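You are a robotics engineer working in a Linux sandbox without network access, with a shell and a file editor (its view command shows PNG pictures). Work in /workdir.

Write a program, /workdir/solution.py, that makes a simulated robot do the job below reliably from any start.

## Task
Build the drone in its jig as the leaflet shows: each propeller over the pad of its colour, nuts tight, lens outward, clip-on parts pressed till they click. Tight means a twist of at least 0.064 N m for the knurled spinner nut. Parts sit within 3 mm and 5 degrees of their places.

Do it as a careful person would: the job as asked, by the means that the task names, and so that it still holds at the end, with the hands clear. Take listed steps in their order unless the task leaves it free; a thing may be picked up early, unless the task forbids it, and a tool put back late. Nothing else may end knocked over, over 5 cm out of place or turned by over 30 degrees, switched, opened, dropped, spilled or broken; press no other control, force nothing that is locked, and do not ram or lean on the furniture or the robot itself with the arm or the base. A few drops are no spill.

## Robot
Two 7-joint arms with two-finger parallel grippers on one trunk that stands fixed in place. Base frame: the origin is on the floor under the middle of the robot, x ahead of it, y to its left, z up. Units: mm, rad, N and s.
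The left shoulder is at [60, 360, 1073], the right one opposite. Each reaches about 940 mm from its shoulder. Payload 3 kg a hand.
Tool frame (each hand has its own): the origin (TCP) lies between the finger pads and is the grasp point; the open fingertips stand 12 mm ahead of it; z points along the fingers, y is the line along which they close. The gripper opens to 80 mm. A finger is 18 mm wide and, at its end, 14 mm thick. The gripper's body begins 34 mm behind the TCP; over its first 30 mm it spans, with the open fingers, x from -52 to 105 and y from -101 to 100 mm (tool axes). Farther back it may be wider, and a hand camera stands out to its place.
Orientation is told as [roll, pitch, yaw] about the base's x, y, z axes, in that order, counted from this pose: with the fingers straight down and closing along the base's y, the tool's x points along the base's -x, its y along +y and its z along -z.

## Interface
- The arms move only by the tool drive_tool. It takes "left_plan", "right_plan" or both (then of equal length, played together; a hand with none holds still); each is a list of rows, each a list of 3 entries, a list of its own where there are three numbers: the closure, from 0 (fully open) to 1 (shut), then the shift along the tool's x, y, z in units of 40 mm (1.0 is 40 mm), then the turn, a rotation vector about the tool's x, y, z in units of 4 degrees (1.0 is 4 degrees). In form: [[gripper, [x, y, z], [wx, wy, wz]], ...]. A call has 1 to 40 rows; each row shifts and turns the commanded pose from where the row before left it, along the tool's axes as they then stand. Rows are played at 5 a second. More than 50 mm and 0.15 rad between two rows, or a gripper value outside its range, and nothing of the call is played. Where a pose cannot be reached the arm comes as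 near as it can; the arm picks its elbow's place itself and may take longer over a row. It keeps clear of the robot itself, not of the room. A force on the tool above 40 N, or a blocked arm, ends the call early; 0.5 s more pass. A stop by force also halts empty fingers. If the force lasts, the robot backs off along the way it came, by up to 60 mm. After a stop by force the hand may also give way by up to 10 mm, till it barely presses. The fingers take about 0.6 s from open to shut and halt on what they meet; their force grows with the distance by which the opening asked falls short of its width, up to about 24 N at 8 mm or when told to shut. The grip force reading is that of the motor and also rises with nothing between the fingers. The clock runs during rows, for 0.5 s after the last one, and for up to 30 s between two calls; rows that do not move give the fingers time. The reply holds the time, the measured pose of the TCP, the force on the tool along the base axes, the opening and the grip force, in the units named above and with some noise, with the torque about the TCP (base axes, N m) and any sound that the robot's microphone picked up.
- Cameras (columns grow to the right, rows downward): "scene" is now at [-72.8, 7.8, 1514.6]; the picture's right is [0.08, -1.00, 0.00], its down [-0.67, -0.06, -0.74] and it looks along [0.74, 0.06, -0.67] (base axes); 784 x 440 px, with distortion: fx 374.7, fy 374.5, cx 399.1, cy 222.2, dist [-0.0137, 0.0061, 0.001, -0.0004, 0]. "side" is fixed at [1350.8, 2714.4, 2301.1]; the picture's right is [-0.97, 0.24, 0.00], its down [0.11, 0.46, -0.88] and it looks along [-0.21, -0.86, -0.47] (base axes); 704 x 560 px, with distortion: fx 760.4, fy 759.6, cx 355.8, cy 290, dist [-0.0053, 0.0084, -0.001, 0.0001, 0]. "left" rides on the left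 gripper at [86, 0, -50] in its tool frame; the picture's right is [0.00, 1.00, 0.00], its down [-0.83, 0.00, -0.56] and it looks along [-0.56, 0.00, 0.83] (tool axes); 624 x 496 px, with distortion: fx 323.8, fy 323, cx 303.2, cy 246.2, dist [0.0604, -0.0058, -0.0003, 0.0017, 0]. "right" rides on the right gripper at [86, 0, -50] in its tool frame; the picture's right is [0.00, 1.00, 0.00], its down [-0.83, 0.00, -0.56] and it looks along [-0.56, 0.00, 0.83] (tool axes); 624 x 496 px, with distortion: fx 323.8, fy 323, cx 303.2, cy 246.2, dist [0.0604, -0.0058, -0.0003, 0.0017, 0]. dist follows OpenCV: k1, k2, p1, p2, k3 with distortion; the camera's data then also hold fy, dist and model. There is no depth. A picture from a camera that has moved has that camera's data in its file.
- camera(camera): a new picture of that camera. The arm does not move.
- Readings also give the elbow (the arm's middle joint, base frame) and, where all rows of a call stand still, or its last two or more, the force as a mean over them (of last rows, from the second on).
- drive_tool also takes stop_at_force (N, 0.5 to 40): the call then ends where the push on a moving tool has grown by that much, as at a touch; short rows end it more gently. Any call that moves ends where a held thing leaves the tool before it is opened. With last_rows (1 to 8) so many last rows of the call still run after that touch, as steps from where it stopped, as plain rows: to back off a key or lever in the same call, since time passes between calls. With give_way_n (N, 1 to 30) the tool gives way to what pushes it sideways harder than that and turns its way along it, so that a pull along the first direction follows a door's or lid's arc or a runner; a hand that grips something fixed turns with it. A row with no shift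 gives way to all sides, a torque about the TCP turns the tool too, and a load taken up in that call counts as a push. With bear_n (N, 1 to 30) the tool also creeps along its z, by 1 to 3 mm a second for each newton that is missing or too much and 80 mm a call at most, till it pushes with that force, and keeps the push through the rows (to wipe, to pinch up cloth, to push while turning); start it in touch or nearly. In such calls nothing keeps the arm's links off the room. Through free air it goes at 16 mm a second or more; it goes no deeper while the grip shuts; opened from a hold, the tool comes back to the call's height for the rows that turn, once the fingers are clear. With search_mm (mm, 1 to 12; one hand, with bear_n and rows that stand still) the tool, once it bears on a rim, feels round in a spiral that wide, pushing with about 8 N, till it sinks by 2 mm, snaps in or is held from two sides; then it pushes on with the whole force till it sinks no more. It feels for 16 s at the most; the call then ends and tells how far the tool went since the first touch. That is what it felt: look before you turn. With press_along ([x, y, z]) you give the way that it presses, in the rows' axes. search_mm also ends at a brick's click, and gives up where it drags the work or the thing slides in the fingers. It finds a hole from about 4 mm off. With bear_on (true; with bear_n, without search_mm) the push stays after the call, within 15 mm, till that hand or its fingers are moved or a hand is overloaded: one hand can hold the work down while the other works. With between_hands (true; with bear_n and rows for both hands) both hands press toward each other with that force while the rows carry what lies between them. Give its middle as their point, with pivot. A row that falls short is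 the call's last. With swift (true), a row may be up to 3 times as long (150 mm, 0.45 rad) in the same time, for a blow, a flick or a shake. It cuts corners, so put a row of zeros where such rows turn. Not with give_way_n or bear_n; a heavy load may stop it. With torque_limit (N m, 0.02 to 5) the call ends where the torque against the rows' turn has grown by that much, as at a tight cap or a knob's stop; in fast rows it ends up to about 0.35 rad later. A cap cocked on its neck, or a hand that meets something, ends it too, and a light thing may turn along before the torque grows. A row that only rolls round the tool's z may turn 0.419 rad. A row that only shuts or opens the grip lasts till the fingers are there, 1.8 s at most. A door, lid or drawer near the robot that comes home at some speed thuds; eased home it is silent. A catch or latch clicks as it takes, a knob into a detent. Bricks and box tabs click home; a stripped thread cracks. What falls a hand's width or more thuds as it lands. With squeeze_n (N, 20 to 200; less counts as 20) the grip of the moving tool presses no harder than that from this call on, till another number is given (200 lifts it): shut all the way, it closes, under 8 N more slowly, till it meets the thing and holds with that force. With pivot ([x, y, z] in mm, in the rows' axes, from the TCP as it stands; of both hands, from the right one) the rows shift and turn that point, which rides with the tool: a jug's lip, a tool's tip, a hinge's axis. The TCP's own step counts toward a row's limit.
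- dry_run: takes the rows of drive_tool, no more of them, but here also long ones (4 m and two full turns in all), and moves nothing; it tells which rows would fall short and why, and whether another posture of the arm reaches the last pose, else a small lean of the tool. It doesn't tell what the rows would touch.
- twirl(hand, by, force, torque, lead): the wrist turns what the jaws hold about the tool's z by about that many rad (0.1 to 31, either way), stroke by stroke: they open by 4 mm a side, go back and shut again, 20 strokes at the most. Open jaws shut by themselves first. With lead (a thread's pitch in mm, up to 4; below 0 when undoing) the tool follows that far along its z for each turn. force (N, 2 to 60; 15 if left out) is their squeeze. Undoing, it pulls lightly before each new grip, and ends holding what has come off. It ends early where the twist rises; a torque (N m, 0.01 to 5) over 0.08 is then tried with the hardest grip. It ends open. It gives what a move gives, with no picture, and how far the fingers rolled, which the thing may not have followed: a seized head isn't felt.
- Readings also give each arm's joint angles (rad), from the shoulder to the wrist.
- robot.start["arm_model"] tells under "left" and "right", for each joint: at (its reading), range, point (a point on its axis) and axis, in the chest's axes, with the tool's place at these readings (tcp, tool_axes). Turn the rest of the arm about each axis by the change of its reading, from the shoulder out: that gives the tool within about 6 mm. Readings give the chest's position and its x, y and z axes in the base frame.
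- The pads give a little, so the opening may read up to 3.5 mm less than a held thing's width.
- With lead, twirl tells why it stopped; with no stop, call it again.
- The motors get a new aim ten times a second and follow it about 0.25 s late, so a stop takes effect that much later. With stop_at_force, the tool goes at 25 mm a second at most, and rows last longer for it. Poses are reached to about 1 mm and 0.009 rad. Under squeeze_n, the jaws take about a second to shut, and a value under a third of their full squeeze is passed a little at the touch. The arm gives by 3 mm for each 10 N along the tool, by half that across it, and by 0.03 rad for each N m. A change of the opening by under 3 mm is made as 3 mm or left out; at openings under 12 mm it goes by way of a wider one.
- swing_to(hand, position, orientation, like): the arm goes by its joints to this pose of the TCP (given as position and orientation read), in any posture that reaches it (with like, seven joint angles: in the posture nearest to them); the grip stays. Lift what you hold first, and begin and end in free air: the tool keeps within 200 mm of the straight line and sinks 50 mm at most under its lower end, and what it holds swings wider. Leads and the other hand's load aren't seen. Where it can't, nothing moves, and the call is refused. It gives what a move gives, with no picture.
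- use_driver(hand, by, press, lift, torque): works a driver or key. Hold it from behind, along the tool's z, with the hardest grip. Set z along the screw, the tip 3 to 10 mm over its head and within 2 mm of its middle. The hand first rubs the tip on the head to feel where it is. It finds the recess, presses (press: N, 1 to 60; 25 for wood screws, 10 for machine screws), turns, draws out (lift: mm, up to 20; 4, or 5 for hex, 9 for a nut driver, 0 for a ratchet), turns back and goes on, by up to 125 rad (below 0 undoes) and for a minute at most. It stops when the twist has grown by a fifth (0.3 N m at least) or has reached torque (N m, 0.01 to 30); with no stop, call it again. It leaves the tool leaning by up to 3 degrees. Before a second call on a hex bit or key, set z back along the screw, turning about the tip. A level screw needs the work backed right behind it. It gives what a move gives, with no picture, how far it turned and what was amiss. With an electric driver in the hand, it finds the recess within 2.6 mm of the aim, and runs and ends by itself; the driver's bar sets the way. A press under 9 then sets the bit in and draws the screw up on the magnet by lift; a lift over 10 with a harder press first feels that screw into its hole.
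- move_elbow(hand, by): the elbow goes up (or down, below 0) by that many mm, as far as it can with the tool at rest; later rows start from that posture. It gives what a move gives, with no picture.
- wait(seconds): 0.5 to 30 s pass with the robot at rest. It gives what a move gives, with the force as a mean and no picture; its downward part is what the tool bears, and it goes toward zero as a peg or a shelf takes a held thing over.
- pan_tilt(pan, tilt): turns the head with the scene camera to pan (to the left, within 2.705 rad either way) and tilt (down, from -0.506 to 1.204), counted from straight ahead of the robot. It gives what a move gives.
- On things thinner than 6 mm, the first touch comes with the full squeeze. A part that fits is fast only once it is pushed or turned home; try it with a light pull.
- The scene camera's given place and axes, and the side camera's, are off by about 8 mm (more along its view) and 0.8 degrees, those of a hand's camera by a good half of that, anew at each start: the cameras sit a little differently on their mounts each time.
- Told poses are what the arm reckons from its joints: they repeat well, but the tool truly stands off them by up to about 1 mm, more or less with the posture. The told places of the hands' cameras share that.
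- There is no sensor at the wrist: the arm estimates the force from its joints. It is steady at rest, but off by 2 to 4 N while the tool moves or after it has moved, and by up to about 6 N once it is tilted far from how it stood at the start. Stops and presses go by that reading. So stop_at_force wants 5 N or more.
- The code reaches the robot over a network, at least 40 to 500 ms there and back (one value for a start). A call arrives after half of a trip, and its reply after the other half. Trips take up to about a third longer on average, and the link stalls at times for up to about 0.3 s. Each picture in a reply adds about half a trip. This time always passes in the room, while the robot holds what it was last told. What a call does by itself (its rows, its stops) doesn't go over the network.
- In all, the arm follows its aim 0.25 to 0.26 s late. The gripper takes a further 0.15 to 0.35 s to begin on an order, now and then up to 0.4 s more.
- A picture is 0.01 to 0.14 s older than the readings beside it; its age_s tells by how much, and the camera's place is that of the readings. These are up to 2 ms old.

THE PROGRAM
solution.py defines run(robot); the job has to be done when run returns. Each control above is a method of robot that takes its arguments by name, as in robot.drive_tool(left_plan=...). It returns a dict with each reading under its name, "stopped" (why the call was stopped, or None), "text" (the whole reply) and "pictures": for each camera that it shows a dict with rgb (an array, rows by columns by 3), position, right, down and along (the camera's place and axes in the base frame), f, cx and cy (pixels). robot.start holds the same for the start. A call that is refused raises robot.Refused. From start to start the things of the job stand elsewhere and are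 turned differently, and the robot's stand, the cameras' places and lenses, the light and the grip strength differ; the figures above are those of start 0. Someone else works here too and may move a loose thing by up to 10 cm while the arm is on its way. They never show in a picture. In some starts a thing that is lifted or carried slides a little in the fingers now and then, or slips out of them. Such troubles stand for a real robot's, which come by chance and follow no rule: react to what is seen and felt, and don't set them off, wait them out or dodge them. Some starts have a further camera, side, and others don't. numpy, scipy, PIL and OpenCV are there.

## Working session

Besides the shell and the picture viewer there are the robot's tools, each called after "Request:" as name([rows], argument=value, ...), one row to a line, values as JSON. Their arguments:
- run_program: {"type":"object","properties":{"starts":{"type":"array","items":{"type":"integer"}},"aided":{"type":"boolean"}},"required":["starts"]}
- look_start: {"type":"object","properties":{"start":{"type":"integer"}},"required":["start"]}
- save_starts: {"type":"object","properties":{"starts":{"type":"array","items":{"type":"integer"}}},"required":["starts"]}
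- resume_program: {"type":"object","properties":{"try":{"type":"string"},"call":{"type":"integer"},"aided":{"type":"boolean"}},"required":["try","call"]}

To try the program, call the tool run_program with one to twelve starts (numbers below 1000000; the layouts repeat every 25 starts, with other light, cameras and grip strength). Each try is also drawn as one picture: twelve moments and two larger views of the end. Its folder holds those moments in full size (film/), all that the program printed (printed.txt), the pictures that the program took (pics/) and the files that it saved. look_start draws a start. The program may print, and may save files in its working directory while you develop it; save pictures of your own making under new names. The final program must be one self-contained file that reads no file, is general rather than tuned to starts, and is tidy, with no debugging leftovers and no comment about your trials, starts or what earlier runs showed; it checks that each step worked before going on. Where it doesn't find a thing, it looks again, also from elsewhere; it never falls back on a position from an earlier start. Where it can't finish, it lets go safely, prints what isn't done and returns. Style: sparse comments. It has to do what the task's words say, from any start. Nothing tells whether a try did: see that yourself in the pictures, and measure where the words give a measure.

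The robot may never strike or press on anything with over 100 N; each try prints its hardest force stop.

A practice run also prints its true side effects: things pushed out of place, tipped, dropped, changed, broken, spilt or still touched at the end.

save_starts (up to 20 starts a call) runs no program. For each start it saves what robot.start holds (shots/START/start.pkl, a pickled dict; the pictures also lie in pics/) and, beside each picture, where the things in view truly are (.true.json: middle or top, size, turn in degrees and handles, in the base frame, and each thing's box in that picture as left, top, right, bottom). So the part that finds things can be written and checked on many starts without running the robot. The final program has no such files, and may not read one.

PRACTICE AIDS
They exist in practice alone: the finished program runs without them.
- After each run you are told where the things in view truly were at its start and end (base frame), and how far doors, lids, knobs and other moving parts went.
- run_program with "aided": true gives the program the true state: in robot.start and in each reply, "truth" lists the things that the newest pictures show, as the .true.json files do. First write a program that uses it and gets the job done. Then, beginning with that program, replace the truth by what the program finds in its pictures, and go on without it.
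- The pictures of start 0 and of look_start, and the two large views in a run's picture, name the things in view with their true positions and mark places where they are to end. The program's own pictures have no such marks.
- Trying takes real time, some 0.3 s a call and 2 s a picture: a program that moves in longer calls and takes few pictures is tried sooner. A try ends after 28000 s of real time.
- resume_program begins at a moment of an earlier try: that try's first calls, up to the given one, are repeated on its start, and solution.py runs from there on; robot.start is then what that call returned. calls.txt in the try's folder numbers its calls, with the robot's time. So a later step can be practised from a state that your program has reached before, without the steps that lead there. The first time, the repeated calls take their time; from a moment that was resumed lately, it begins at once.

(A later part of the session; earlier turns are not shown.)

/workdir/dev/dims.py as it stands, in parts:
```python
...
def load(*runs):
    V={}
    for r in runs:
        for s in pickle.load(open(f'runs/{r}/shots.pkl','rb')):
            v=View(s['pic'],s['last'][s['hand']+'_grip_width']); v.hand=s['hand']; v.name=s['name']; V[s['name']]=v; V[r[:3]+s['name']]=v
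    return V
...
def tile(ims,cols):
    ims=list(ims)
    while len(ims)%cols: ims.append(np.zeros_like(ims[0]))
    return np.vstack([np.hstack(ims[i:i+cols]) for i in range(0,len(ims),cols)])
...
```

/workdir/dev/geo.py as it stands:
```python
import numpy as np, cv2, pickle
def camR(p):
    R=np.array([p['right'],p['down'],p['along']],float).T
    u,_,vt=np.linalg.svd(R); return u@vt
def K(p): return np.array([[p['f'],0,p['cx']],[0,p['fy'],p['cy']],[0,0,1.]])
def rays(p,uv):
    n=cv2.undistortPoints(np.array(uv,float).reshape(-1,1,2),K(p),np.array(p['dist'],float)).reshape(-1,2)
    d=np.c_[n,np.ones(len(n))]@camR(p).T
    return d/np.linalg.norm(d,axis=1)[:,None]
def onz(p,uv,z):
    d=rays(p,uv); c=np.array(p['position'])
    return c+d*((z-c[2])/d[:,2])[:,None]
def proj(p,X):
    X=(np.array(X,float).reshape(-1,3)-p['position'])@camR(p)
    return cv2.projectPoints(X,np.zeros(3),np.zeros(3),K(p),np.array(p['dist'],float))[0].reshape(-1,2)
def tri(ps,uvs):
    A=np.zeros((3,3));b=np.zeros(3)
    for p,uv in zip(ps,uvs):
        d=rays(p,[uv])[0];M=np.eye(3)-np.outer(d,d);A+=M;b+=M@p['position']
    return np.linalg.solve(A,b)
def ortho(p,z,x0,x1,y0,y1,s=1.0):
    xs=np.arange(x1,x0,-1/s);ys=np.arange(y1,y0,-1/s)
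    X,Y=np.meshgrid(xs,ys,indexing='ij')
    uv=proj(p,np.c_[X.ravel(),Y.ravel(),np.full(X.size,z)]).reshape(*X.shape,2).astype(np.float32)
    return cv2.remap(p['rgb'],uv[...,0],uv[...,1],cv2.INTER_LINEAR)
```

```bash
cd /workdir && cat dev/xlib.py dev/ex13.py dev/t10.py dev/dims.py
```

```text
# ---- experiment helpers (start 0 only)
import pickle
DOWN = rigid(axes=np.diag([-1.0, 1, -1]))
MOUNT = {'left': TOLD_CAMERA @ nudge([2.54, -2.18, 3.53, .15, -.06, .32]), 'right': TOLD_CAMERA @ nudge([4.6, 1.58, 1.0, .35, -.43, -.3])}
FP = shift(769.8, 62.3, 782.2) @ turn(z=-0.1)
def lean(az, tilt): return turn(z=az) @ turn(y=-tilt) @ turn(z=180) @ DOWN
class H:
    def __init__(s, robot, side, log):
        s.r, s.side, s.log = robot, side, log; s.last = robot.start; s.bias = np.zeros(3); s.g = 0.0
    def tool(s):
        return rigid(np.array(s.last[s.side + '_position']) - s.bias, Rotation.from_euler('xyz', s.last[s.side + '_orientation']).as_matrix()) @ DOWN
    def say(s, tag, T=None):
        r = s.last; t = s.tool()
        extra = {k: v for k, v in r.items() if not k.startswith(('left', 'right', 'chest', 'head')) and k not in ('text', 'pictures', 'truth', 'clock', 'stopped', 'stops so far')}
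        print(tag, 'p', np.round(t[:3, 3], 1), '' if T is None else f'e {np.round(t[:3,3]-T[:3,3],1)} {np.round(turn_between(T,t),1)}', 'F', r[s.side + '_ft_force'], 'T', r[s.side + '_ft_torque'], 'w', r[s.side + '_grip_width'], r[s.side + '_grasp_force'], 'q7', r[s.side + '_joint angles'][6], r['stopped'] or '', extra or '')
    def drive(s, rows, **kw):
        for i in range(0, len(rows), 40):
            s.last = s.r.drive_tool(**{s.side + '_plan': rows[i:i + 40]}, **kw)
    def rows(s, poses, step=30, ang=8):
        out = []; a = s.tool()
        for b in poses:
            rv = turn_between(a, b); n = int(max(1, np.ceil(distance(a, b) / step), np.ceil(np.linalg.norm(rv) / ang)))
            R = a[:3, :3]
            for i in range(n):
                out.append([s.g, (R.T @ (b[:3, 3] - a[:3, 3]) / n / 40).tolist(), (rv / n / 4).tolist()]); R = R @ turn(*(rv / n))[:3, :3]
            a = b
        return out
    def go(s, *poses, tag=None, step=30, **kw):
        s.drive(s.rows(poses, step), **kw)
        if tag: s.say(tag, poses[-1])
    def still(s, n=1, tag=None, **kw):
        s.drive([[s.g, [0, 0, 0], [0, 0, 0]]] * n, **kw)
        if tag: s.say(tag)
    def grip(s, w, tag=None, **kw):
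        s.g = float(np.clip(1 - w / 80, 0, 1)); s.still(1, tag, **kw)
    def look(s, name):
        pic = s.r.camera(camera=s.side)['pictures'][s.side]
        v = View(pic, s.last[s.side + '_grip_width'])
        s.bias = np.array(s.last[s.side + '_position']) - v.tool[:3, 3]
        s.log.append(dict(name=name, pic=pic, hand=s.side, last={k: x for k, x in s.last.items() if k != 'pictures'}))
        cv2.imwrite(f'my_{name}.png', pic['rgb'][:, :, ::-1]); pickle.dump(s.log, open('shots.pkl', 'wb'))
        return v
    def inhand(s, v, kind, G):
        c = inv(MOUNT[s.side]); f = Shape(finger_solids(v.opening))
        offs = grid(span(4, .4), span(4, .4), [0]); o = offs[sweep(v, SHAPES[kind], c @ G, [(f, c)], offs).argmax()]; G = G @ shift(*o)
        x, q = refine(lambda x: [(v, SHAPES[kind], c @ G @ nudge(x), [(f, c)])], [2, 2, .5, 1, 1, 1.5], (4, 3, 2))
        print('  inhand', o, np.round(x, 2), round(q, 2)); return G @ nudge(x)
    def frame(s, v, kind, G, others=()):
        c = inv(MOUNT[s.side]); f = Shape(finger_solids(v.opening)); W = c @ inv(v.tool)
        oth = lambda F: [(f, c)] + ([(SHAPES[kind], c @ G)] if kind else []) + [(SHAPES[k], W @ F @ p) for k, p in others]
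        offs = grid(span(5, .5), span(5, .5), span(2, 1))
        sc = sweep(v, FRAME, W @ FP, oth(FP), offs); F0 = FP @ shift(*offs[sc.argmax()])
        x, q = refine(lambda x: [(v, FRAME, W @ F0 @ nudge(x), oth(F0))], [1, 1, 1, .2, .2, .5], (4, 3, 2))
        print('  frame', np.round(offs[sc.argmax()] + x[:3], 2), np.round(x[3:], 2), round(q, 2)); return F0 @ nudge(x)
    def pick(s, kind, P, tilt, height, w, az=0, back=0):
        T = P @ turn(z=az) @ shift(-back, 0, height) @ lean(0, tilt)
        s.g = 1 - w / 80
        s.go(shift(z=90) @ T, tag='over'); s.go(shift(z=8) @ T, step=12, stop_at_force=8); s.go(T, step=3, tag='at', stop_at_force=6); s.look(kind[:3] + '0'); s.grip(0, 'shut'); s.go(shift(z=100) @ s.tool(), step=20, tag='up')
        return inv(T) @ P
    def put(s, kind, G, seat, entry, name, others=(), depth=-2):
        s.go(shift(z=max(entry + 45, 60)) @ FP @ seat @ inv(G)); s.go(shift(z=entry + 7) @ FP @ seat @ inv(G), step=15, tag='hover'); s.still()
        v = s.look(name); G = s.inhand(v, kind, G); F = s.frame(v, kind, G, others)
        T = F @ seat @ inv(G)
        s.go(shift(z=entry + 2) @ T, tag='aim')
        s.go(shift(z=depth) @ T, step=3, stop_at_force=7); s.say('down', T)
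        return T, G
    def press(s, T, limit=24, n=10, step=1.0):
        for i in range(n):
            d = s.tool()[:3, :3].T @ -Z * step / 40
            s.drive([[s.g, d.tolist(), [0, 0, 0]]]); s.say('  press', T)
            if s.last[s.side + '_ft_force'][2] > limit or s.last['stopped']: break

def aim(eye, at, roll=0):
    eye = np.array(eye, float); f = unit(np.array(at, float) - eye); r = unit(np.cross(f, Z)); d = np.cross(f, r)
    return rigid(eye, np.array([-r, -d, f]).T) @ turn(z=roll) @ inv(TOLD_CAMERA)
def strokes(A, centre, tilt, a0, a1, n, h, per_call=2, step=8.3):
    pose = lambda az, dz: shift(*centre) @ shift(z=dz + h) @ lean(az, tilt) @ shift(z=-3.4)
    k = int(np.ceil((a0 - a1) / step)); az = np.linspace(a0, a1, k + 1); zero = [[0, 0, 0], [0, 0, 0]]; g = 1 - 24 / 80
    for i in range(n):
        dz = max(4.7 - 0.8 * A.turned / 360, 0)
        A.g = 1; rows = [[1] + zero] + A.rows([pose(a, dz - 0.8 * (a0 - a) / 360) for a in az[1:]], 30, 8.5)
        A.drive(rows); A.turned += a0 - a1
        r = A.last; T = pose(a1, dz)
        print(i, A.turned, r['clock'], 'e', np.round(A.tool()[:3, 3] - T[:3, 3], 1), np.round(turn_between(T, A.tool()), 1), 'F', r[A.side + '_ft_force'], 'T', r[A.side + '_ft_torque'], 'w', r[A.side + '_grip_width'], 'q', r[A.side + '_joint angles'][3:], r['stopped'], r.get('heard'))
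        A.g = g
        if i % 4 == 0 or i > n - 4: A.still(); A.look(f'{A.side[0]}{tilt}_{i}'); rows = []
        else: rows = [[g] + zero]
        A.drive(rows + A.rows([pose(a, dz) for a in az[::-1][1:]], 30, 8.5))
        T = pose(a0, dz); r = A.last
        print('     back', r['clock'], 'e', np.round(A.tool()[:3, 3] - T[:3, 3], 1), np.round(turn_between(T, A.tool()), 1), 'q', r[A.side + '_joint angles'][3:], r['stopped'], r.get('heard'))
        if r['stopped']: break
def run(robot):
    log = []; R = H(robot, 'right', log); L = H(robot, 'left', log)
    B = shift(450, -450, 1000); R.go(B @ turn(z=80) @ DOWN, B @ lean(-20, 0)); L.last = R.last
    L.still(); L.look('s')
    A = shift(600, 250, 930)
    L.go(A @ turn(z=-90) @ DOWN, A @ lean(10, 20), tag='flip')
    pad = lambda n, z=0.2: shift(*PADS[n][0], z)
    def nut(P, tilt, name, az):
        G = L.pick('nut', shift(*P) @ turn(z=0), tilt, 13 + 3.4 * np.cos(np.radians(tilt)), 32, back=3.4 * np.sin(np.radians(tilt)))
        seat = pad(name, 28.5) @ turn(z=az)
        L.go(shift(z=60) @ FP @ seat @ inv(G)); L.go(shift(z=15) @ FP @ seat @ inv(G), step=15, tag='hover'); L.still()
        v = L.look(name[-4:]); G = L.inhand(v, 'nut', G); F = L.frame(v, 'nut', G)
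        T = F @ seat @ inv(G)
        L.go(shift(z=10) @ T, tag='aim'); L.go(shift(z=3) @ T, step=2); L.say('down', T); L.look(name[-4:] + '2')
        return (F @ seat)[:3, 3]
    c = nut((682, 285, 748.2), 20, 'far left', 44); L.turned = 0
    strokes(L, c, 20, 44, -38, 12, 13)
    L.go(shift(z=70) @ L.tool()); L.go(A @ lean(0, 40))
    c = nut((612.8, 294, 748.2), 43, 'far right', 0); L.turned = 0
    strokes(L, c, 43, 0, -50, 5, 13)
    L.go(shift(z=70) @ L.tool()); L.go(shift(450, 450, 1000) @ lean(20, 0)); R.last = L.last; R.turned = L.turned
    R.g = 1 - 24 / 80
    T = FP @ pad('far right', 28.5 + 4 + 13) @ lean(48, 35) @ shift(z=-3.4)
    R.go(shift(700, -150, 950) @ lean(30, 35), shift(z=30) @ T); R.still(); v = R.look('r'); F = R.frame(v, None, None)
    c = (F @ pad('far right', 28.5))[:3, 3]
    R.go(shift(*c) @ shift(z=17) @ lean(48, 35) @ shift(z=-3.4), step=6, tag='at')
    strokes(R, c, 35, 48, -20, 34, 13)
    R.go(shift(z=70) @ R.tool()); R.look('end')
exec(open('dev/dims.py').read()); src=open('dev/xlib.py').read(); exec(src[:src.index('class H')])
V=load('015_start0','014_start0')
N=SHAPES['nut']
for n,v in V.items():
    if not (n.startswith('015') and '_' in n or n.startswith('014k')): continue
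    pad='far left' if 'l20' in n else 'near left' if '014' in n else 'far right'
    c=inv(MOUNT[v.hand]); f=Shape(finger_solids(v.opening)); W=c@inv(v.tool); S=shift(*PADS[pad][0],30.5)
    offs=grid(span(4,.4),span(4,.4),[0]); F=FP@shift(*offs[sweep(v,FRAME,W@FP,[(f,c),(N,W@FP@S)],offs).argmax()])
    offs=grid([0],[0],span(4,.2)); S=S@shift(*offs[sweep(v,N,W@F@S,[(f,c)],offs).argmax()])
    out=[]
    for sp in ([1,1,1,.02,.02,.3,2],[1,1,.05,.02,.02,.3,2]):
        x,q=refine(lambda x:[(v,N,W@F@nudge(x[:6])@S@shift(z=x[6]),[(f,c)]),(v,FRAME,W@F@nudge(x[:6]),[(f,c),(N,W@F@S)])],sp,(3,2,2))
        out+=[round(q,2),np.round((inv(FP)@F@nudge(x[:6]))[:3,3],2),round(S[2,3]+x[6]-28.5,2)]
    print(n,*out)
# offline: fit the shapes' measures to many views
import sys,pickle
exec(open('src/a_head.py').read()); exec(open('src/b_models.py').read()); exec(open('src/c_vision.py').read())
def load(*runs):
    V={}
    for r in runs:
        for s in pickle.load(open(f'runs/{r}/shots.pkl','rb')):
            v=View(s['pic'],s['last'][s['hand']+'_grip_width']); v.hand=s['hand']; v.name=s['name']; V[s['name']]=v; V[r[:3]+s['name']]=v
    return V
def draw(v,items,sc=2,crop=None):
    im=cv2.resize(v.rgb[:,:,::-1],None,fx=sc,fy=sc,interpolation=cv2.INTER_CUBIC)
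    for shape,pose,others in items:
        m=Match(v,shape,pose,others,2); e=m.errors(pose); px=v.project(apply(pose,m.points))
        for p,ee,w in zip(px,e,m.weight):
            cv2.circle(im,tuple(np.round(((p+.5)*sc-.5)*8).astype(int).tolist()),7,(0,255,0) if abs(ee)<.7 and w>.15 else (0,0,255),-1,cv2.LINE_AA,3)
    if crop is not None:
        c=np.clip(np.round(crop[0]).astype(int),crop[1],v.size-crop[1]); r=crop[1]
        im=im[(c[1]-r)*sc:(c[1]+r)*sc,(c[0]-r)*sc:(c[0]+r)*sc]
    return im
def tile(ims,cols):
    ims=list(ims)
    while len(ims)%cols: ims.append(np.zeros_like(ims[0]))
    return np.vstack([np.hstack(ims[i:i+cols]) for i in range(0,len(ims),cols)])
def corners(solids): return np.vstack([np.vstack(s[1]) for s in solids])
def solve(P,S,sights,reaches,verbose=True):
    """P params, S spreads; sights(P)->[(view,key,solids_fn,pose,others)]"""
    keys=[k for k in S]; P0=dict(P); sp=np.array([S[k] for k in keys],float)
    for reach in reaches:
        L=sights(P); shapes={}
        for v,key,fn,pose,oth in L:
            if key not in shapes: shapes[key]=Shape(fn(P))
        M=[Match(v,shapes[key],pose,oth(),reach) for v,key,fn,pose,oth in L]
        def err(Q):
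            C={};out=[]
            for m,(v,key,fn,pose,oth) in zip(M,sights(Q)):
                if key not in C: C[key]=corners(fn(Q))
                sh=shapes[key];e=sh.edges[m.index];a=sh.along[m.index]
                m.points=C[key][e[:,0]]*(1-a)+C[key][e[:,1]]*a
                out.append(m.errors(pose))
            return np.concatenate(out)
        e=err(P);wt=np.concatenate([m.weight for m in M])
        J=np.array([(err({**P,k:P[k]+.01})-e)/.01 for k in keys]).T
        x=np.array([P[k]-P0[k] for k in keys]);st=0*x
        for sc in np.geomspace(reach/2,reach/5,6):
            w=.25*wt/(1+((e+J@st)/sc)**2)**2
            H=(J.T*w)@J+np.diag(sp**-2); st=-np.linalg.solve(H,(J.T*w)@e+x/sp**2)
        for k,d in zip(keys,st):P[k]+=d
        r=e+J@st
    sd=np.sqrt(np.diag(np.linalg.inv(H)))
    if verbose:
        print('n',len(r),'inl',np.mean((abs(r)<1)*(wt>.15)).round(3),'med',np.median(abs(r[wt>.5])).round(3))
        print(', '.join(f'{k}={P[k]:.2f}({s:.2f})' for k,s in zip(keys,sd)))
    return P
def six(P,n): return [P.get(f'{n}{i}',0.) for i in range(6)]
```

View /workdir/start0/pics/000_scene.png

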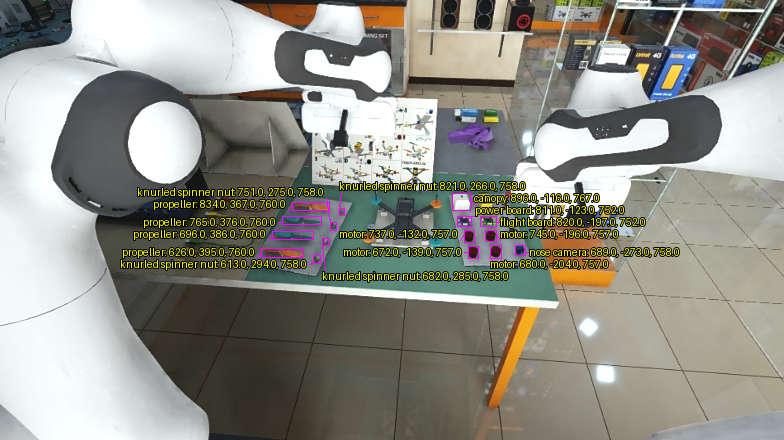

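```bash
cd /workdir && ls shots/0 shots/0/pics runs/004_start0 runs/004_start0/pics | head -80; python3 -c "
import pickle
s=pickle.load(open('shots/0/start.pkl','rb'))
for k,v in s.items():
    if k=='pictures':
        for n,p in v.items(): print(n,{a:(b if a!='rgb' else b.shape) for a,b in p.items()})
    else: print(k,v)
"; cat shots/0/pics/000_scene.true.json | head -c 3000; cat dev/ex2.py; cat dev/t2.py
```

```text
runs/004_start0:
calls.txt
film
film.png
my_L0.png
my_L1.png
my_L2.png
my_L3.png
my_L4.png
my_L5.png
my_L6.png
my_L7.png
my_L8.png
my_L9.png
my_P0.png
my_P1.png
my_P2.png
my_P3.png
my_R0.png
my_R1.png
my_R2.png
my_R3.png
my_R4.png
my_R5.png
my_R6.png
my_R7.png
my_R8.png
my_R9.png
my_f075.png
my_f1.png
my_g0.png
my_g1.png
my_g2.png
my_g3.png
my_g4.png
my_g5.png
pics
printed.txt
shots.pkl
solution.py

runs/004_start0/pics:
000_left.json
000_left.png
000_right.json
000_right.png
000_scene.json
000_scene.png
000_side.json
000_side.png
004_left.json
004_left.png
006_left.json
006_left.png
009_left.json
009_left.png
013_left.json
013_left.png
014_right.json
014_right.png
019_right.json
019_right.png
026_left.json
026_left.png
028_left.json
028_left.png
036_left.json
036_left.png
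040_left.json
040_left.png
043_left.json
043_left.png
047_left.json
047_left.png
050_left.json
050_left.png
054_left.json
054_left.png
057_left.json
057_left.png
stopped None
text clock: 0.0
left_position: [664.1, 176.9, 1088.7]
left_orientation: [-0.002, 0.0, 0.0]
left_ft_force: [0.0, 0.0, 0.0]
left_ft_torque: [0.0, 0.0, 0.0]
left_grip_width: 80.0
left_grasp_force: 0.0
left_joint angles: [0.225, 0.241, 0.075, 1.707, -0.017, 1.194, 0.305]
left_elbow: [210.0, 319.0, 1360.0]
right_position: [509.3, -258.2, 1044.3]
right_orientation: [0.0, 0.0, 0.0]
right_ft_force: [0.0, 0.0, 0.0]
right_ft_torque: [0.0, 0.0, 0.0]
right_grip_width: 80.0
right_grasp_force: 0.2
right_joint angles: [0.098, -0.229, 0.122, 2.396, 0.033, 0.972, 0.199]
right_elbow: [67.1, -349.0, 1399.0]
chest position: [-0.1, 0.0, 1073.2]
chest axes: [[1.0, -0.0004, 0.0], [0.0004, 1.0, 0.0], [0.0, 0.0, 1.0]]
head pan, tilt: [0.086, 0.731]
clock 0.0
left_position [664.1, 176.9, 1088.7]
left_orientation [-0.002, 0.0, 0.0]
left_ft_force [0.0, 0.0, 0.0]
left_ft_torque [0.0, 0.0, 0.0]
left_grip_width 80.0
left_grasp_force 0.0
left_joint angles [0.225, 0.241, 0.075, 1.707, -0.017, 1.194, 0.305]
left_elbow [210.0, 319.0, 1360.0]
right_position [509.3, -258.2, 1044.3]
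right_orientation [0.0, 0.0, 0.0]
right_ft_force [0.0, 0.0, 0.0]
right_ft_torque [0.0, 0.0, 0.0]
right_grip_width 80.0
right_grasp_force 0.2
right_joint angles [0.098, -0.229, 0.122, 2.396, 0.033, 0.972, 0.199]
right_elbow [67.1, -349.0, 1399.0]
chest position [-0.1, 0.0, 1073.2]
chest axes [[1.0, -0.0004, 0.0], [0.0004, 1.0, 0.0], [0.0, 0.0, 1.0]]
head pan, tilt [0.086, 0.731]
scene {'position': array([ -72.8,    7.8, 1514.6]), 'right': array([ 0.0846, -0.9964,  0.    ]), 'down': array([-0.6651, -0.0564, -0.7446]), 'along': array([ 0.742 ,  0.063 , -0.6675]), 'f': 374.7, 'cx': 399.1, 'cy': 222.2, 'fy': 374.5, 'dist': array([-0.0137,  0.0061,  0.001 , -0.0004,  0.    ]), 'model': 'radial', 'age_s': 0.026, 'rgb': (440, 784, 3)}
right {'position': array([ 422.7, -257. , 1094.2]), 'right': array([1.9e-03, 1.0e+00, 1.0e-04]), 'down': array([ 0.8274, -0.0016,  0.5617]), 'along': array([ 0.5617, -0.0011, -0.8274]), 'f': 323.8, 'cx': 303.2, 'cy': 246.2, 'fy': 323.0, 'dist': array([ 0.0604, -0.0058, -0.0003,  0.0017,  0.    ]), 'model': 'radial', 'age_s': 0.015, 'rgb': (496, 624, 3)}
left {'position': array([ 577.6,  176.2, 1140. ]), 'right': array([ 0.0014,  1.    , -0.0012]), 'down': array([ 8.274e-01, -5.000e-04,  5.617e-01]), 'along': array([ 0.5617, -0.0018, -0.8274]), 'f': 323.8, 'cx': 303.2, 'cy': 246.2, 'fy': 323.0, 'dist': array([ 0.0604, -0.0058, -0.0003,  0.0017,  0.    ]), 'model': 'radial', 'age_s': 0.027, 'rgb': (496, 624, 3)}
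side {'position': array([1350.8, 2714.4, 2301.1]), 'right': array([-0.9716,  0.2366,  0.    ]), 'down': array([ 0.1121,  0.4602, -0.8807]), 'along': array([-0.2084, -0.8557, -0.4737]), 'f': 760.4, 'cx': 355.8, 'cy': 290.0, 'fy': 759.6, 'dist': array([-0.0053,  0.0084, -0.001 ,  0.0001,  0.    ]), 'model': 'radial', 'age_s': 0.099, 'rgb': (560, 704, 3)}
arm_model {'left': {'at': [0.22585, 0.24138, 0.07522, 1.70693, -0.01798, 1.19311, 0.30578], 'range': [[-2.86234, 2.86234], [-1.72788, 1.72788], [-2.86234, 2.86234], [0.10472, 3.03687], [-2.86234, 2.86234], [-0.57596, 3.12414], [-3.64774, 2.07694]], 'point': [[60.0, 360.0, 0.0], [60.0, 360.0, 0.0], [133.6, 343.1, 306.8], [210.1, 319.2, 287.2], [580.0, 204.0, 222.6], [580.0, 204.0, 222.6], [664.0, 177.3, 115.7]], 'axis': [[0.0, 0.0, -1.0], [0.224, 0.9746, 0.0], [-0.233, 0.0535, -0.971], [0.2944, 0.9555, -0.0179], [-0.8867, 0.2801, 0.3679], [0.3007, 0.9537, -0.0013], [-0.0004, 0.0015, 1.0]], 'slides': [False, False, False, False, False, False, False], 'tcp': [664.0, 177.2, 15.7], 'tool_axes': [[-1.0, -0.0003, -0.0004], [-0.0003, 1.0, -0.0015], [0.0004, -0.0015, -1.0]]}, 'right': {'at': [0.09774, -0.22881, 0.122, 2.39634, 0.03281, 0.97285, 0.19844], 'range': [[-2.86234, 2.86234], [-1.72788, 1.72788], [-2.86234, 2.86234], [0.10472, 3.03687], [-2.86234, 2.86234], [-0.57596, 3.12414], [-3.64774, 2.07694]], 'point': [[60.0, -360.0, 0.0], [60.0, -360.0, 0.0], [-11.3, -367.0, 307.8], [67.1, -349.2, 326.3], [423.2, -275.0, 178.3], [423.2, -275.0, 178.3], [509.5, -257.8, 71.3]], 'axis': [[0.0, 0.0, 1.0], [-0.0976, 0.9952, 0.0], [-0.2257, -0.0221, 0.9739], [-0.2148, 0.9763, -0.0276], [0.8103, 0.1624, -0.563], [-0.1968, 0.9804, -0.0005], [-0.0001, -0.0005, -1.0]], 'slides': [False, False, False, False, False, False, False], 'tcp': [509.5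, -257.8, -28.7], 'tool_axes': [[-1.0, 0.0002, 0.0001], [0.0002, 1.0, -0.0005], [-0.0001, -0.0005, -1.0]]}}
{"time_s": 0.0, "things": [{"name": "motor", "centre": [672.0, -139.0, 757.0], "size": [28.0, 28.0, 19.0], "yaw": -83.0, "tilt": 0, "foot_top_z": [748.0, 767.0], "box": [468, 246, 478, 258]}, {"name": "propeller", "centre": [626.0, 395.0, 760.0], "size": [127.0, 17.0, 9.0], "yaw": -98.0, "tilt": 0, "foot_top_z": [756.0, 765.0], "box": [261, 248, 303, 257]}, {"name": "motor", "centre": [680.0, -204.0, 757.0], "size": [28.0, 28.0, 19.0], "yaw": -83.0, "tilt": 0, "foot_top_z": [748.0, 767.0], "box": [490, 245, 501, 258]}, {"name": "propeller", "centre": [696.0, 386.0, 760.0], "size": [127.0, 17.0, 9.0], "yaw": -98.0, "tilt": 0, "foot_top_z": [756.0, 765.0], "box": [272, 231, 313, 239]}, {"name": "motor", "centre": [737.0, -132.0, 757.0], "size": [28.0, 28.0, 19.0], "yaw": -83.0, "tilt": 0, "foot_top_z": [748.0, 767.0], "box": [464, 230, 474, 242]}, {"name": "propeller", "centre": [765.0, 376.0, 760.0], "size": [127.0, 17.0, 9.0], "yaw": -98.0, "tilt": 0, "foot_top_z": [756.0, 765.0], "box": [282, 216, 321, 224]}, {"name": "motor", "centre": [745.0, -196.0, 757.0], "size": [28.0, 28.0, 19.0], "yaw": -83.0, "tilt": 0, "foot_top_z": [748.0, 767.0], "box": [485, 230, 496, 241]}, {"name": "propeller", "centre": [834.0, 367.0, 760.0], "size": [127.0, 17.0, 9.0], "yaw": -98.0, "tilt": 0, "foot_top_z": [756.0, 765.0], "box": [292, 202, 329, 210]}, {"name": "power board", "centre": [811.0, -123.0, 752.0], "size": [39.0, 39.0, 8.0], "yaw": -83.0, "tilt": 0, "foot_top_z": [748.0, 756.0], "box": [457, 216, 471, 226]}, {"name": "flight board", "centre": [820.0, -197.0, 752.0], "size": [39.0, 39.0, 8.0], "yaw": -83.0, "tilt": 0, "foot_top_z": [748.0, 756.0], "box": [480, 216, 496,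 226]}, {"name": "knurled spinner nut", "centre": [613.0, 294.0, 758.0], "size": [16.0, 16.0, 21.0], "yaw": -98.0, "tilt": 0, "foot_top_z": [748.0, 769.0], "box": [313, 255, 320, 263]}, {"name": "knurled spinner nut", "centre": [682.0, 285.0, 758.0], "size": [16.0, 16.0, 21.0], "yaw": -98.0, "tilt": 0, "foot_top_z": [748.0, 769.0], "box": [322, 238, 329, 245]}, {"name": "knurled spinner nut", "centre": [751.0, 275.0, 758.0], "size": [16.0, 16.0, 21.0], "yaw": -98.0, "tilt": 0, "foot_top_z": [748.0, 769.0], "box": [330, 222, 336, 230]}, {"name": "knurled spinner nut", "centre": [821.0, 266.0, 758.0], "size": [16.0, 16.0, 21.0], "yaw": -98.0, "tilt": 0, "foot_top_z": [748.0, 769.0], "box": [339, 208, 344, 215]}, {"name": "nose camera", "centre": [689.0, -273.0, 758.0], "size": [19.0, 29.0, 21.0], "yaw": -83.0, "tilt": 0, "foot_top_z": [748.0, 769.0], "box": [515, 245, 525, 255]}, {"name": "canopy", "centre": [896.0, -116.0, 767.0], "size": [47.0, 47.0, 39.0], "yaw": -83.0, "tilt": 0, "foot_top_z": [748.0, 787.0], "box": [452, 193, 470, 210]}]}def run(robot):
    b = Bot(robot)
    T = np.array([600, -80, 950.])
    b.go('right', T, lean(0, 0))
    b.aim('left', T + [0, 0, 40], 280, lean(-90, 52)); b.snap('left', 'g0')
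    b.go('right', T, lean(0, 0, 90)); b.snap('left', 'g1')
    b.aim('left', T + [0, 0, 10], 150, lean(-90, 45)); b.snap('left', 'g2')
    b.go('right', T, lean(0, 0, 90), grip=0.75); settle(b, 'right'); settle(b, 'right'); b.snap('left', 'g3'); b.snap('right', 'f075')
    b.go('right', T, lean(0, 0, 90), grip=1); settle(b, 'right'); settle(b, 'right'); b.snap('right', 'f1')
    b.go('right', T, lean(0, 0, 90), grip=0); settle(b, 'right')
    b.aim('left', T + [0, 0, -20], 230, lean(-90, 45))
    b.go('right', T, lean(0, 0, 0))
    b.go('right', T, lean(90, 60, -90)); b.snap('left', 'g4')
    b.go('right', T + [0, 40, 0], lean(90, 60, -40)); b.snap('left', 'g5')
    b.go('right', T, lean(0, 0, 0))
    b.go('right', [500, -400, 1000], lean(0, 0, 0))
    b.go('left', [600, 200, 1000], lean(0, 0))
    C = np.array([768, 58, 795.])
    n = 0
    for R, d in [(lean(0, 0), 300), (lean(0, 0, 45), 200), (lean(0, 0, 80), 200), (lean(-20, 15, 0), 200), (lean(0, 0, -45), 200), (lean(0, 0, -90), 200), (lean(-20, 10, -120), 220), (lean(-20, 20, -160), 200), (lean(-20, 35, -160), 200), (lean(-20, 45, -160), 160)]:
        b.aim('left', C, d, R); settle(b, 'left'); b.snap('left', f'L{n}'); n += 1
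    b.go('left', [600, 300, 950], lean(0, 10, -170))
    n = 0
    for tg, R, d in [((700, 340, 755), lean(0, 20, -180), 260), ((640, 340, 755), lean(0, 10, -180), 170), ((700, 330, 755), lean(0, 0, -90), 200), ((630, 350, 755), lean(0, 0, -90), 140)]:
        b.aim('left', tg, d, R); settle(b, 'left'); b.snap('left', f'P{n}'); n += 1
    b.go('left', [450, 450, 1000], lean(0, 0, -90))
    b.go('right', [600, -200, 1000], lean(0, 0))
    n = 0
    M = np.array([780, -190, 760.])
    for tg, R, d in [(M, lean(0, 0), 300), (M, lean(0, 0, -60), 230), (M, lean(0, 20, 0), 260), (M, lean(0, 0, 60), 230), (M, lean(10, 10, 110), 230), (M, lean(10, 25, 170), 250), (M + [70, 0, 0], lean(10, 40, 170), 190), (M + [-80, 0, 0], lean(10, 10, 170), 190), (C, lean(30, 40, 160), 200), (C + [0, -40, 0], lean(30, 25, 160), 220)]:
        b.aim('right', tg, d, R); settle(b, 'right'); b.snap('right', f'R{n}'); n += 1
    b.save()
import sys; sys.path.insert(0,'dev')
from geo import *
from base import ori2R, Rot
from scipy.optimize import least_squares
SS=pickle.load(open('runs/004_start0/shots.pkl','rb'))
for s in SS[8:]:
    h=s['hand'];R=ori2R(s['last'][h+'_orientation']);p=np.array(s['last'][h+'_position'])
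    if s['name'][1] in '0258':print(s['name'],np.round(R.T@(s['pic']['position']-p),1),np.round(Rot.from_matrix(R.T@camR(s['pic'])).as_rotvec(),4),s['pic']['age_s'])
def moved(p,x):
    R=camR(p);q=dict(p);q['position']=p['position']+R@x[:3];R=R@Rot.from_rotvec(x[3:]).as_matrix()
    q['right'],q['down'],q['along']=R.T;return q
sift=cv2.SIFT_create(contrastThreshold=0.015)
out={}
for pre in ('LP','R'):
    V=[s['pic'] for s in SS if s['name'][0] in pre]
    F=[sift.detectAndCompute(cv2.cvtColor(p['rgb'],cv2.COLOR_RGB2GRAY),None) for p in V]
    M=[]
    for i in range(len(V)):
        for j in range(i):
            m=[a for a,b in cv2.BFMatcher().knnMatch(F[i][1],F[j][1],k=2) if a.distance<.7*b.distance]
            if len(m)<3: continue
            a=np.array([F[i][0][k.queryIdx].pt for k in m])-.25;b=np.array([F[j][0][k.trainIdx].pt for k in m])-.25
            ok=np.linalg.norm(a-b,axis=1)>3
            if ok.sum()>1:M.append((i,j,a[ok],b[ok]))
    def res(x):
        W=[moved(p,x) for p in V];r=[]
        for i,j,a,b in M:
            da,db=rays(W[i],a),rays(W[j],b);t=W[j]['position']-W[i]['position'];t/=np.linalg.norm(t)
            n1=np.cross(t,da);n2=np.cross(t,db)
            r.append((n1*db).sum(1)/np.sqrt((n1**2).sum(1)+(n2**2).sum(1))*323)
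        return np.concatenate(r)
    x=np.zeros(6)
    for sc in (4,2,1,.5): x=least_squares(res,x,loss='cauchy',f_scale=sc,x_scale=[1,1,1,.005,.005,.005]).x
    r=res(x);print(pre,len(r),np.round(x[:3],2),np.round(np.degrees(x[3:]),2),np.median(abs(res(0*x))),np.median(abs(r)))
    out[pre[0]]=x
S={s['name']:moved(s['pic'],out['L' if s['hand']=='left' else 'R']) for s in SS}
for s in pickle.load(open('runs/003_start0/shots.pkl','rb')): S[s['name']]=moved(s['pic'],out['L' if s['hand']=='left' else 'R'])
pickle.dump(S,open('dev/cal0.pkl','wb'))
```

```bash
cd /workdir && cat dev/mont.py && python3 - <<'E'
import cv2,numpy as np
n=['L0','L5','L7','P0','R0','R5']
ims=[cv2.imread(f'runs/004_start0/my_{k}.png') for k in n]
cv2.imwrite('v/m.png',np.vstack([np.hstack(ims[:3]),np.hstack(ims[3:])]))
E
```

```text
import sys, cv2, numpy as np
# mont.py out scale cols files...   (file may be path:x0,y0,x1,y1 in the upright picture)
out, sc, cols = sys.argv[1], float(sys.argv[2]), int(sys.argv[3])
ims=[]
for f in sys.argv[4:]:
    crop=None
    if ':' in f: f,c=f.split(':'); crop=list(map(int,c.split(',')))
    im=cv2.imread(f)
    if im.shape[:2]==(496,624): im=cv2.rotate(im,cv2.ROTATE_180)
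    if crop: im=im[crop[1]:crop[3],crop[0]:crop[2]]
    im=cv2.resize(im,None,fx=sc,fy=sc,interpolation=cv2.INTER_CUBIC if sc>1 else cv2.INTER_AREA)
    cv2.putText(im,f.split('/')[-1][:-4],(4,14),0,0.5,(0,0,255),1)
    ims.append(im)
H=max(i.shape[0] for i in ims);W=max(i.shape[1] for i in ims)
ims=[cv2.copyMakeBorder(i,0,H-i.shape[0],0,W-i.shape[1],0) for i in ims]
while len(ims)%cols: ims.append(np.zeros_like(ims[0]))
cv2.imwrite(out,np.vstack([np.hstack(ims[i:i+cols]) for i in range(0,len(ims),cols)]))
```

View /workdir/v/m.png

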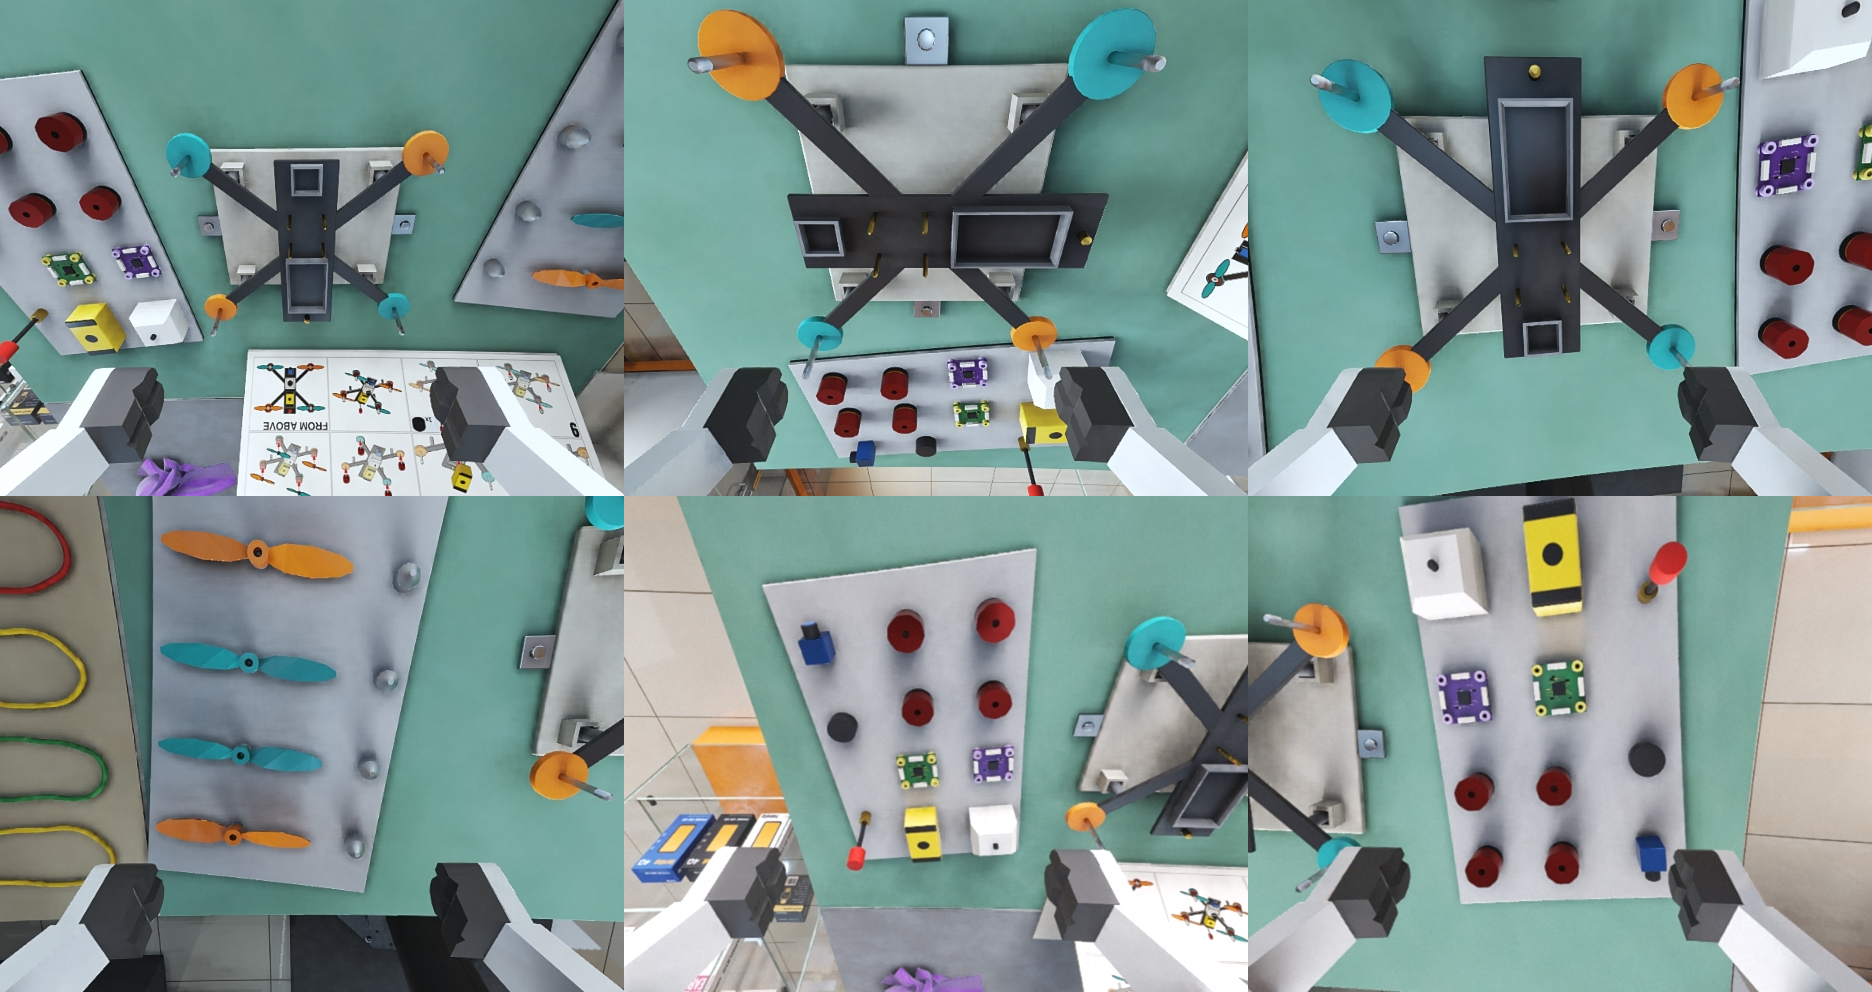

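```bash
cd /workdir && cat > dev/col.py <<'E'
exec(open('dev/dims.py').read())
import json,collections
KIND={'motor':['motor'],'propeller':['orange propeller','teal propeller'],'power board':['power board'],'flight board':['flight board'],'knurled spinner nut':['nut'],'nose camera':['nose camera'],'canopy':['canopy'],'flight battery':['battery'],'position puck':['puck'],'tail aerial':['antenna']}
def truth(n):
    import glob
    out={}
    for f in glob.glob(f'shots/{n}/pics/*.true.json'):
        for t in json.load(open(f))['things']: out[(t['name'],tuple(t['centre']))]=t
    return list(out.values())
if __name__=='__main__':
    for n in range(25):
        T=truth(n); print(n,dict(collections.Counter(t['name'] for t in T if t['name'] not in ('motor','propeller','knurled spinner nut'))), len(T))
    ims=[]
    for n in range(25):
        s=pickle.load(open(f'shots/{n}/start.pkl','rb'))
        ims.append(cv2.resize(np.hstack([s['pictures'][h]['rgb'][::-1,::-1,::-1] for h in ('left','right')]),None,fx=.38,fy=.38,interpolation=cv2.INTER_AREA))
    cv2.imwrite('v/m.png',tile(ims,4))
E
python3 dev/col.py
```

```text
0 {'power board': 1, 'flight board': 1, 'nose camera': 1, 'canopy': 1} 16
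1 {'power board': 1, 'flight board': 1, 'nose camera': 1, 'canopy': 1} 16
2 {'power board': 1, 'flight board': 1, 'nose camera': 1, 'canopy': 1} 16
3 {'power board': 1, 'flight board': 1, 'nose camera': 1, 'canopy': 1} 16
4 {'power board': 1, 'flight board': 1, 'nose camera': 1, 'canopy': 1} 16
5 {'power board': 1, 'flight board': 1, 'nose camera': 1, 'canopy': 1} 16
6 {'power board': 1, 'flight board': 1, 'nose camera': 1, 'canopy': 1} 16
7 {'power board': 1, 'flight board': 1, 'nose camera': 1, 'canopy': 1} 16
8 {'power board': 1, 'flight board': 1, 'nose camera': 1, 'canopy': 1} 16
9 {'power board': 1, 'flight board': 1, 'nose camera': 1, 'canopy': 1} 16
10 {'power board': 1, 'flight board': 1, 'nose camera': 1, 'canopy': 1} 16
11 {'power board': 1, 'flight board': 1, 'nose camera': 1, 'canopy': 1} 16
12 {'power board': 1, 'flight board': 1, 'nose camera': 1, 'canopy': 1} 16
13 {'power board': 1, 'flight board': 1, 'nose camera': 1, 'canopy': 1} 16
14 {'power board': 1, 'flight board': 1, 'nose camera': 1, 'canopy': 1} 16
15 {'power board': 1, 'flight board': 1, 'nose camera': 1, 'canopy': 1} 16
16 {'power board': 1, 'flight board': 1, 'nose camera': 1, 'canopy': 1} 16
17 {'power board': 1, 'flight board': 1, 'nose camera': 1, 'canopy': 1} 16
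18 {'power board': 1, 'flight board': 1, 'nose camera': 1, 'canopy': 1} 16
19 {'power board': 1, 'flight board': 1, 'nose camera': 1, 'canopy': 1} 16
20 {'power board': 1, 'flight board': 1, 'nose camera': 1, 'canopy': 1} 16
21 {'power board': 1, 'flight board': 1, 'nose camera': 1, 'canopy': 1} 16
22 {'power board': 1, 'flight board': 1, 'nose camera': 1, 'canopy': 1} 16
23 {'power board': 1, 'flight board': 1, 'nose camera': 1, 'canopy': 1} 16
24 {'power board': 1, 'flight board': 1, 'nose camera': 1, 'canopy': 1} 16
```

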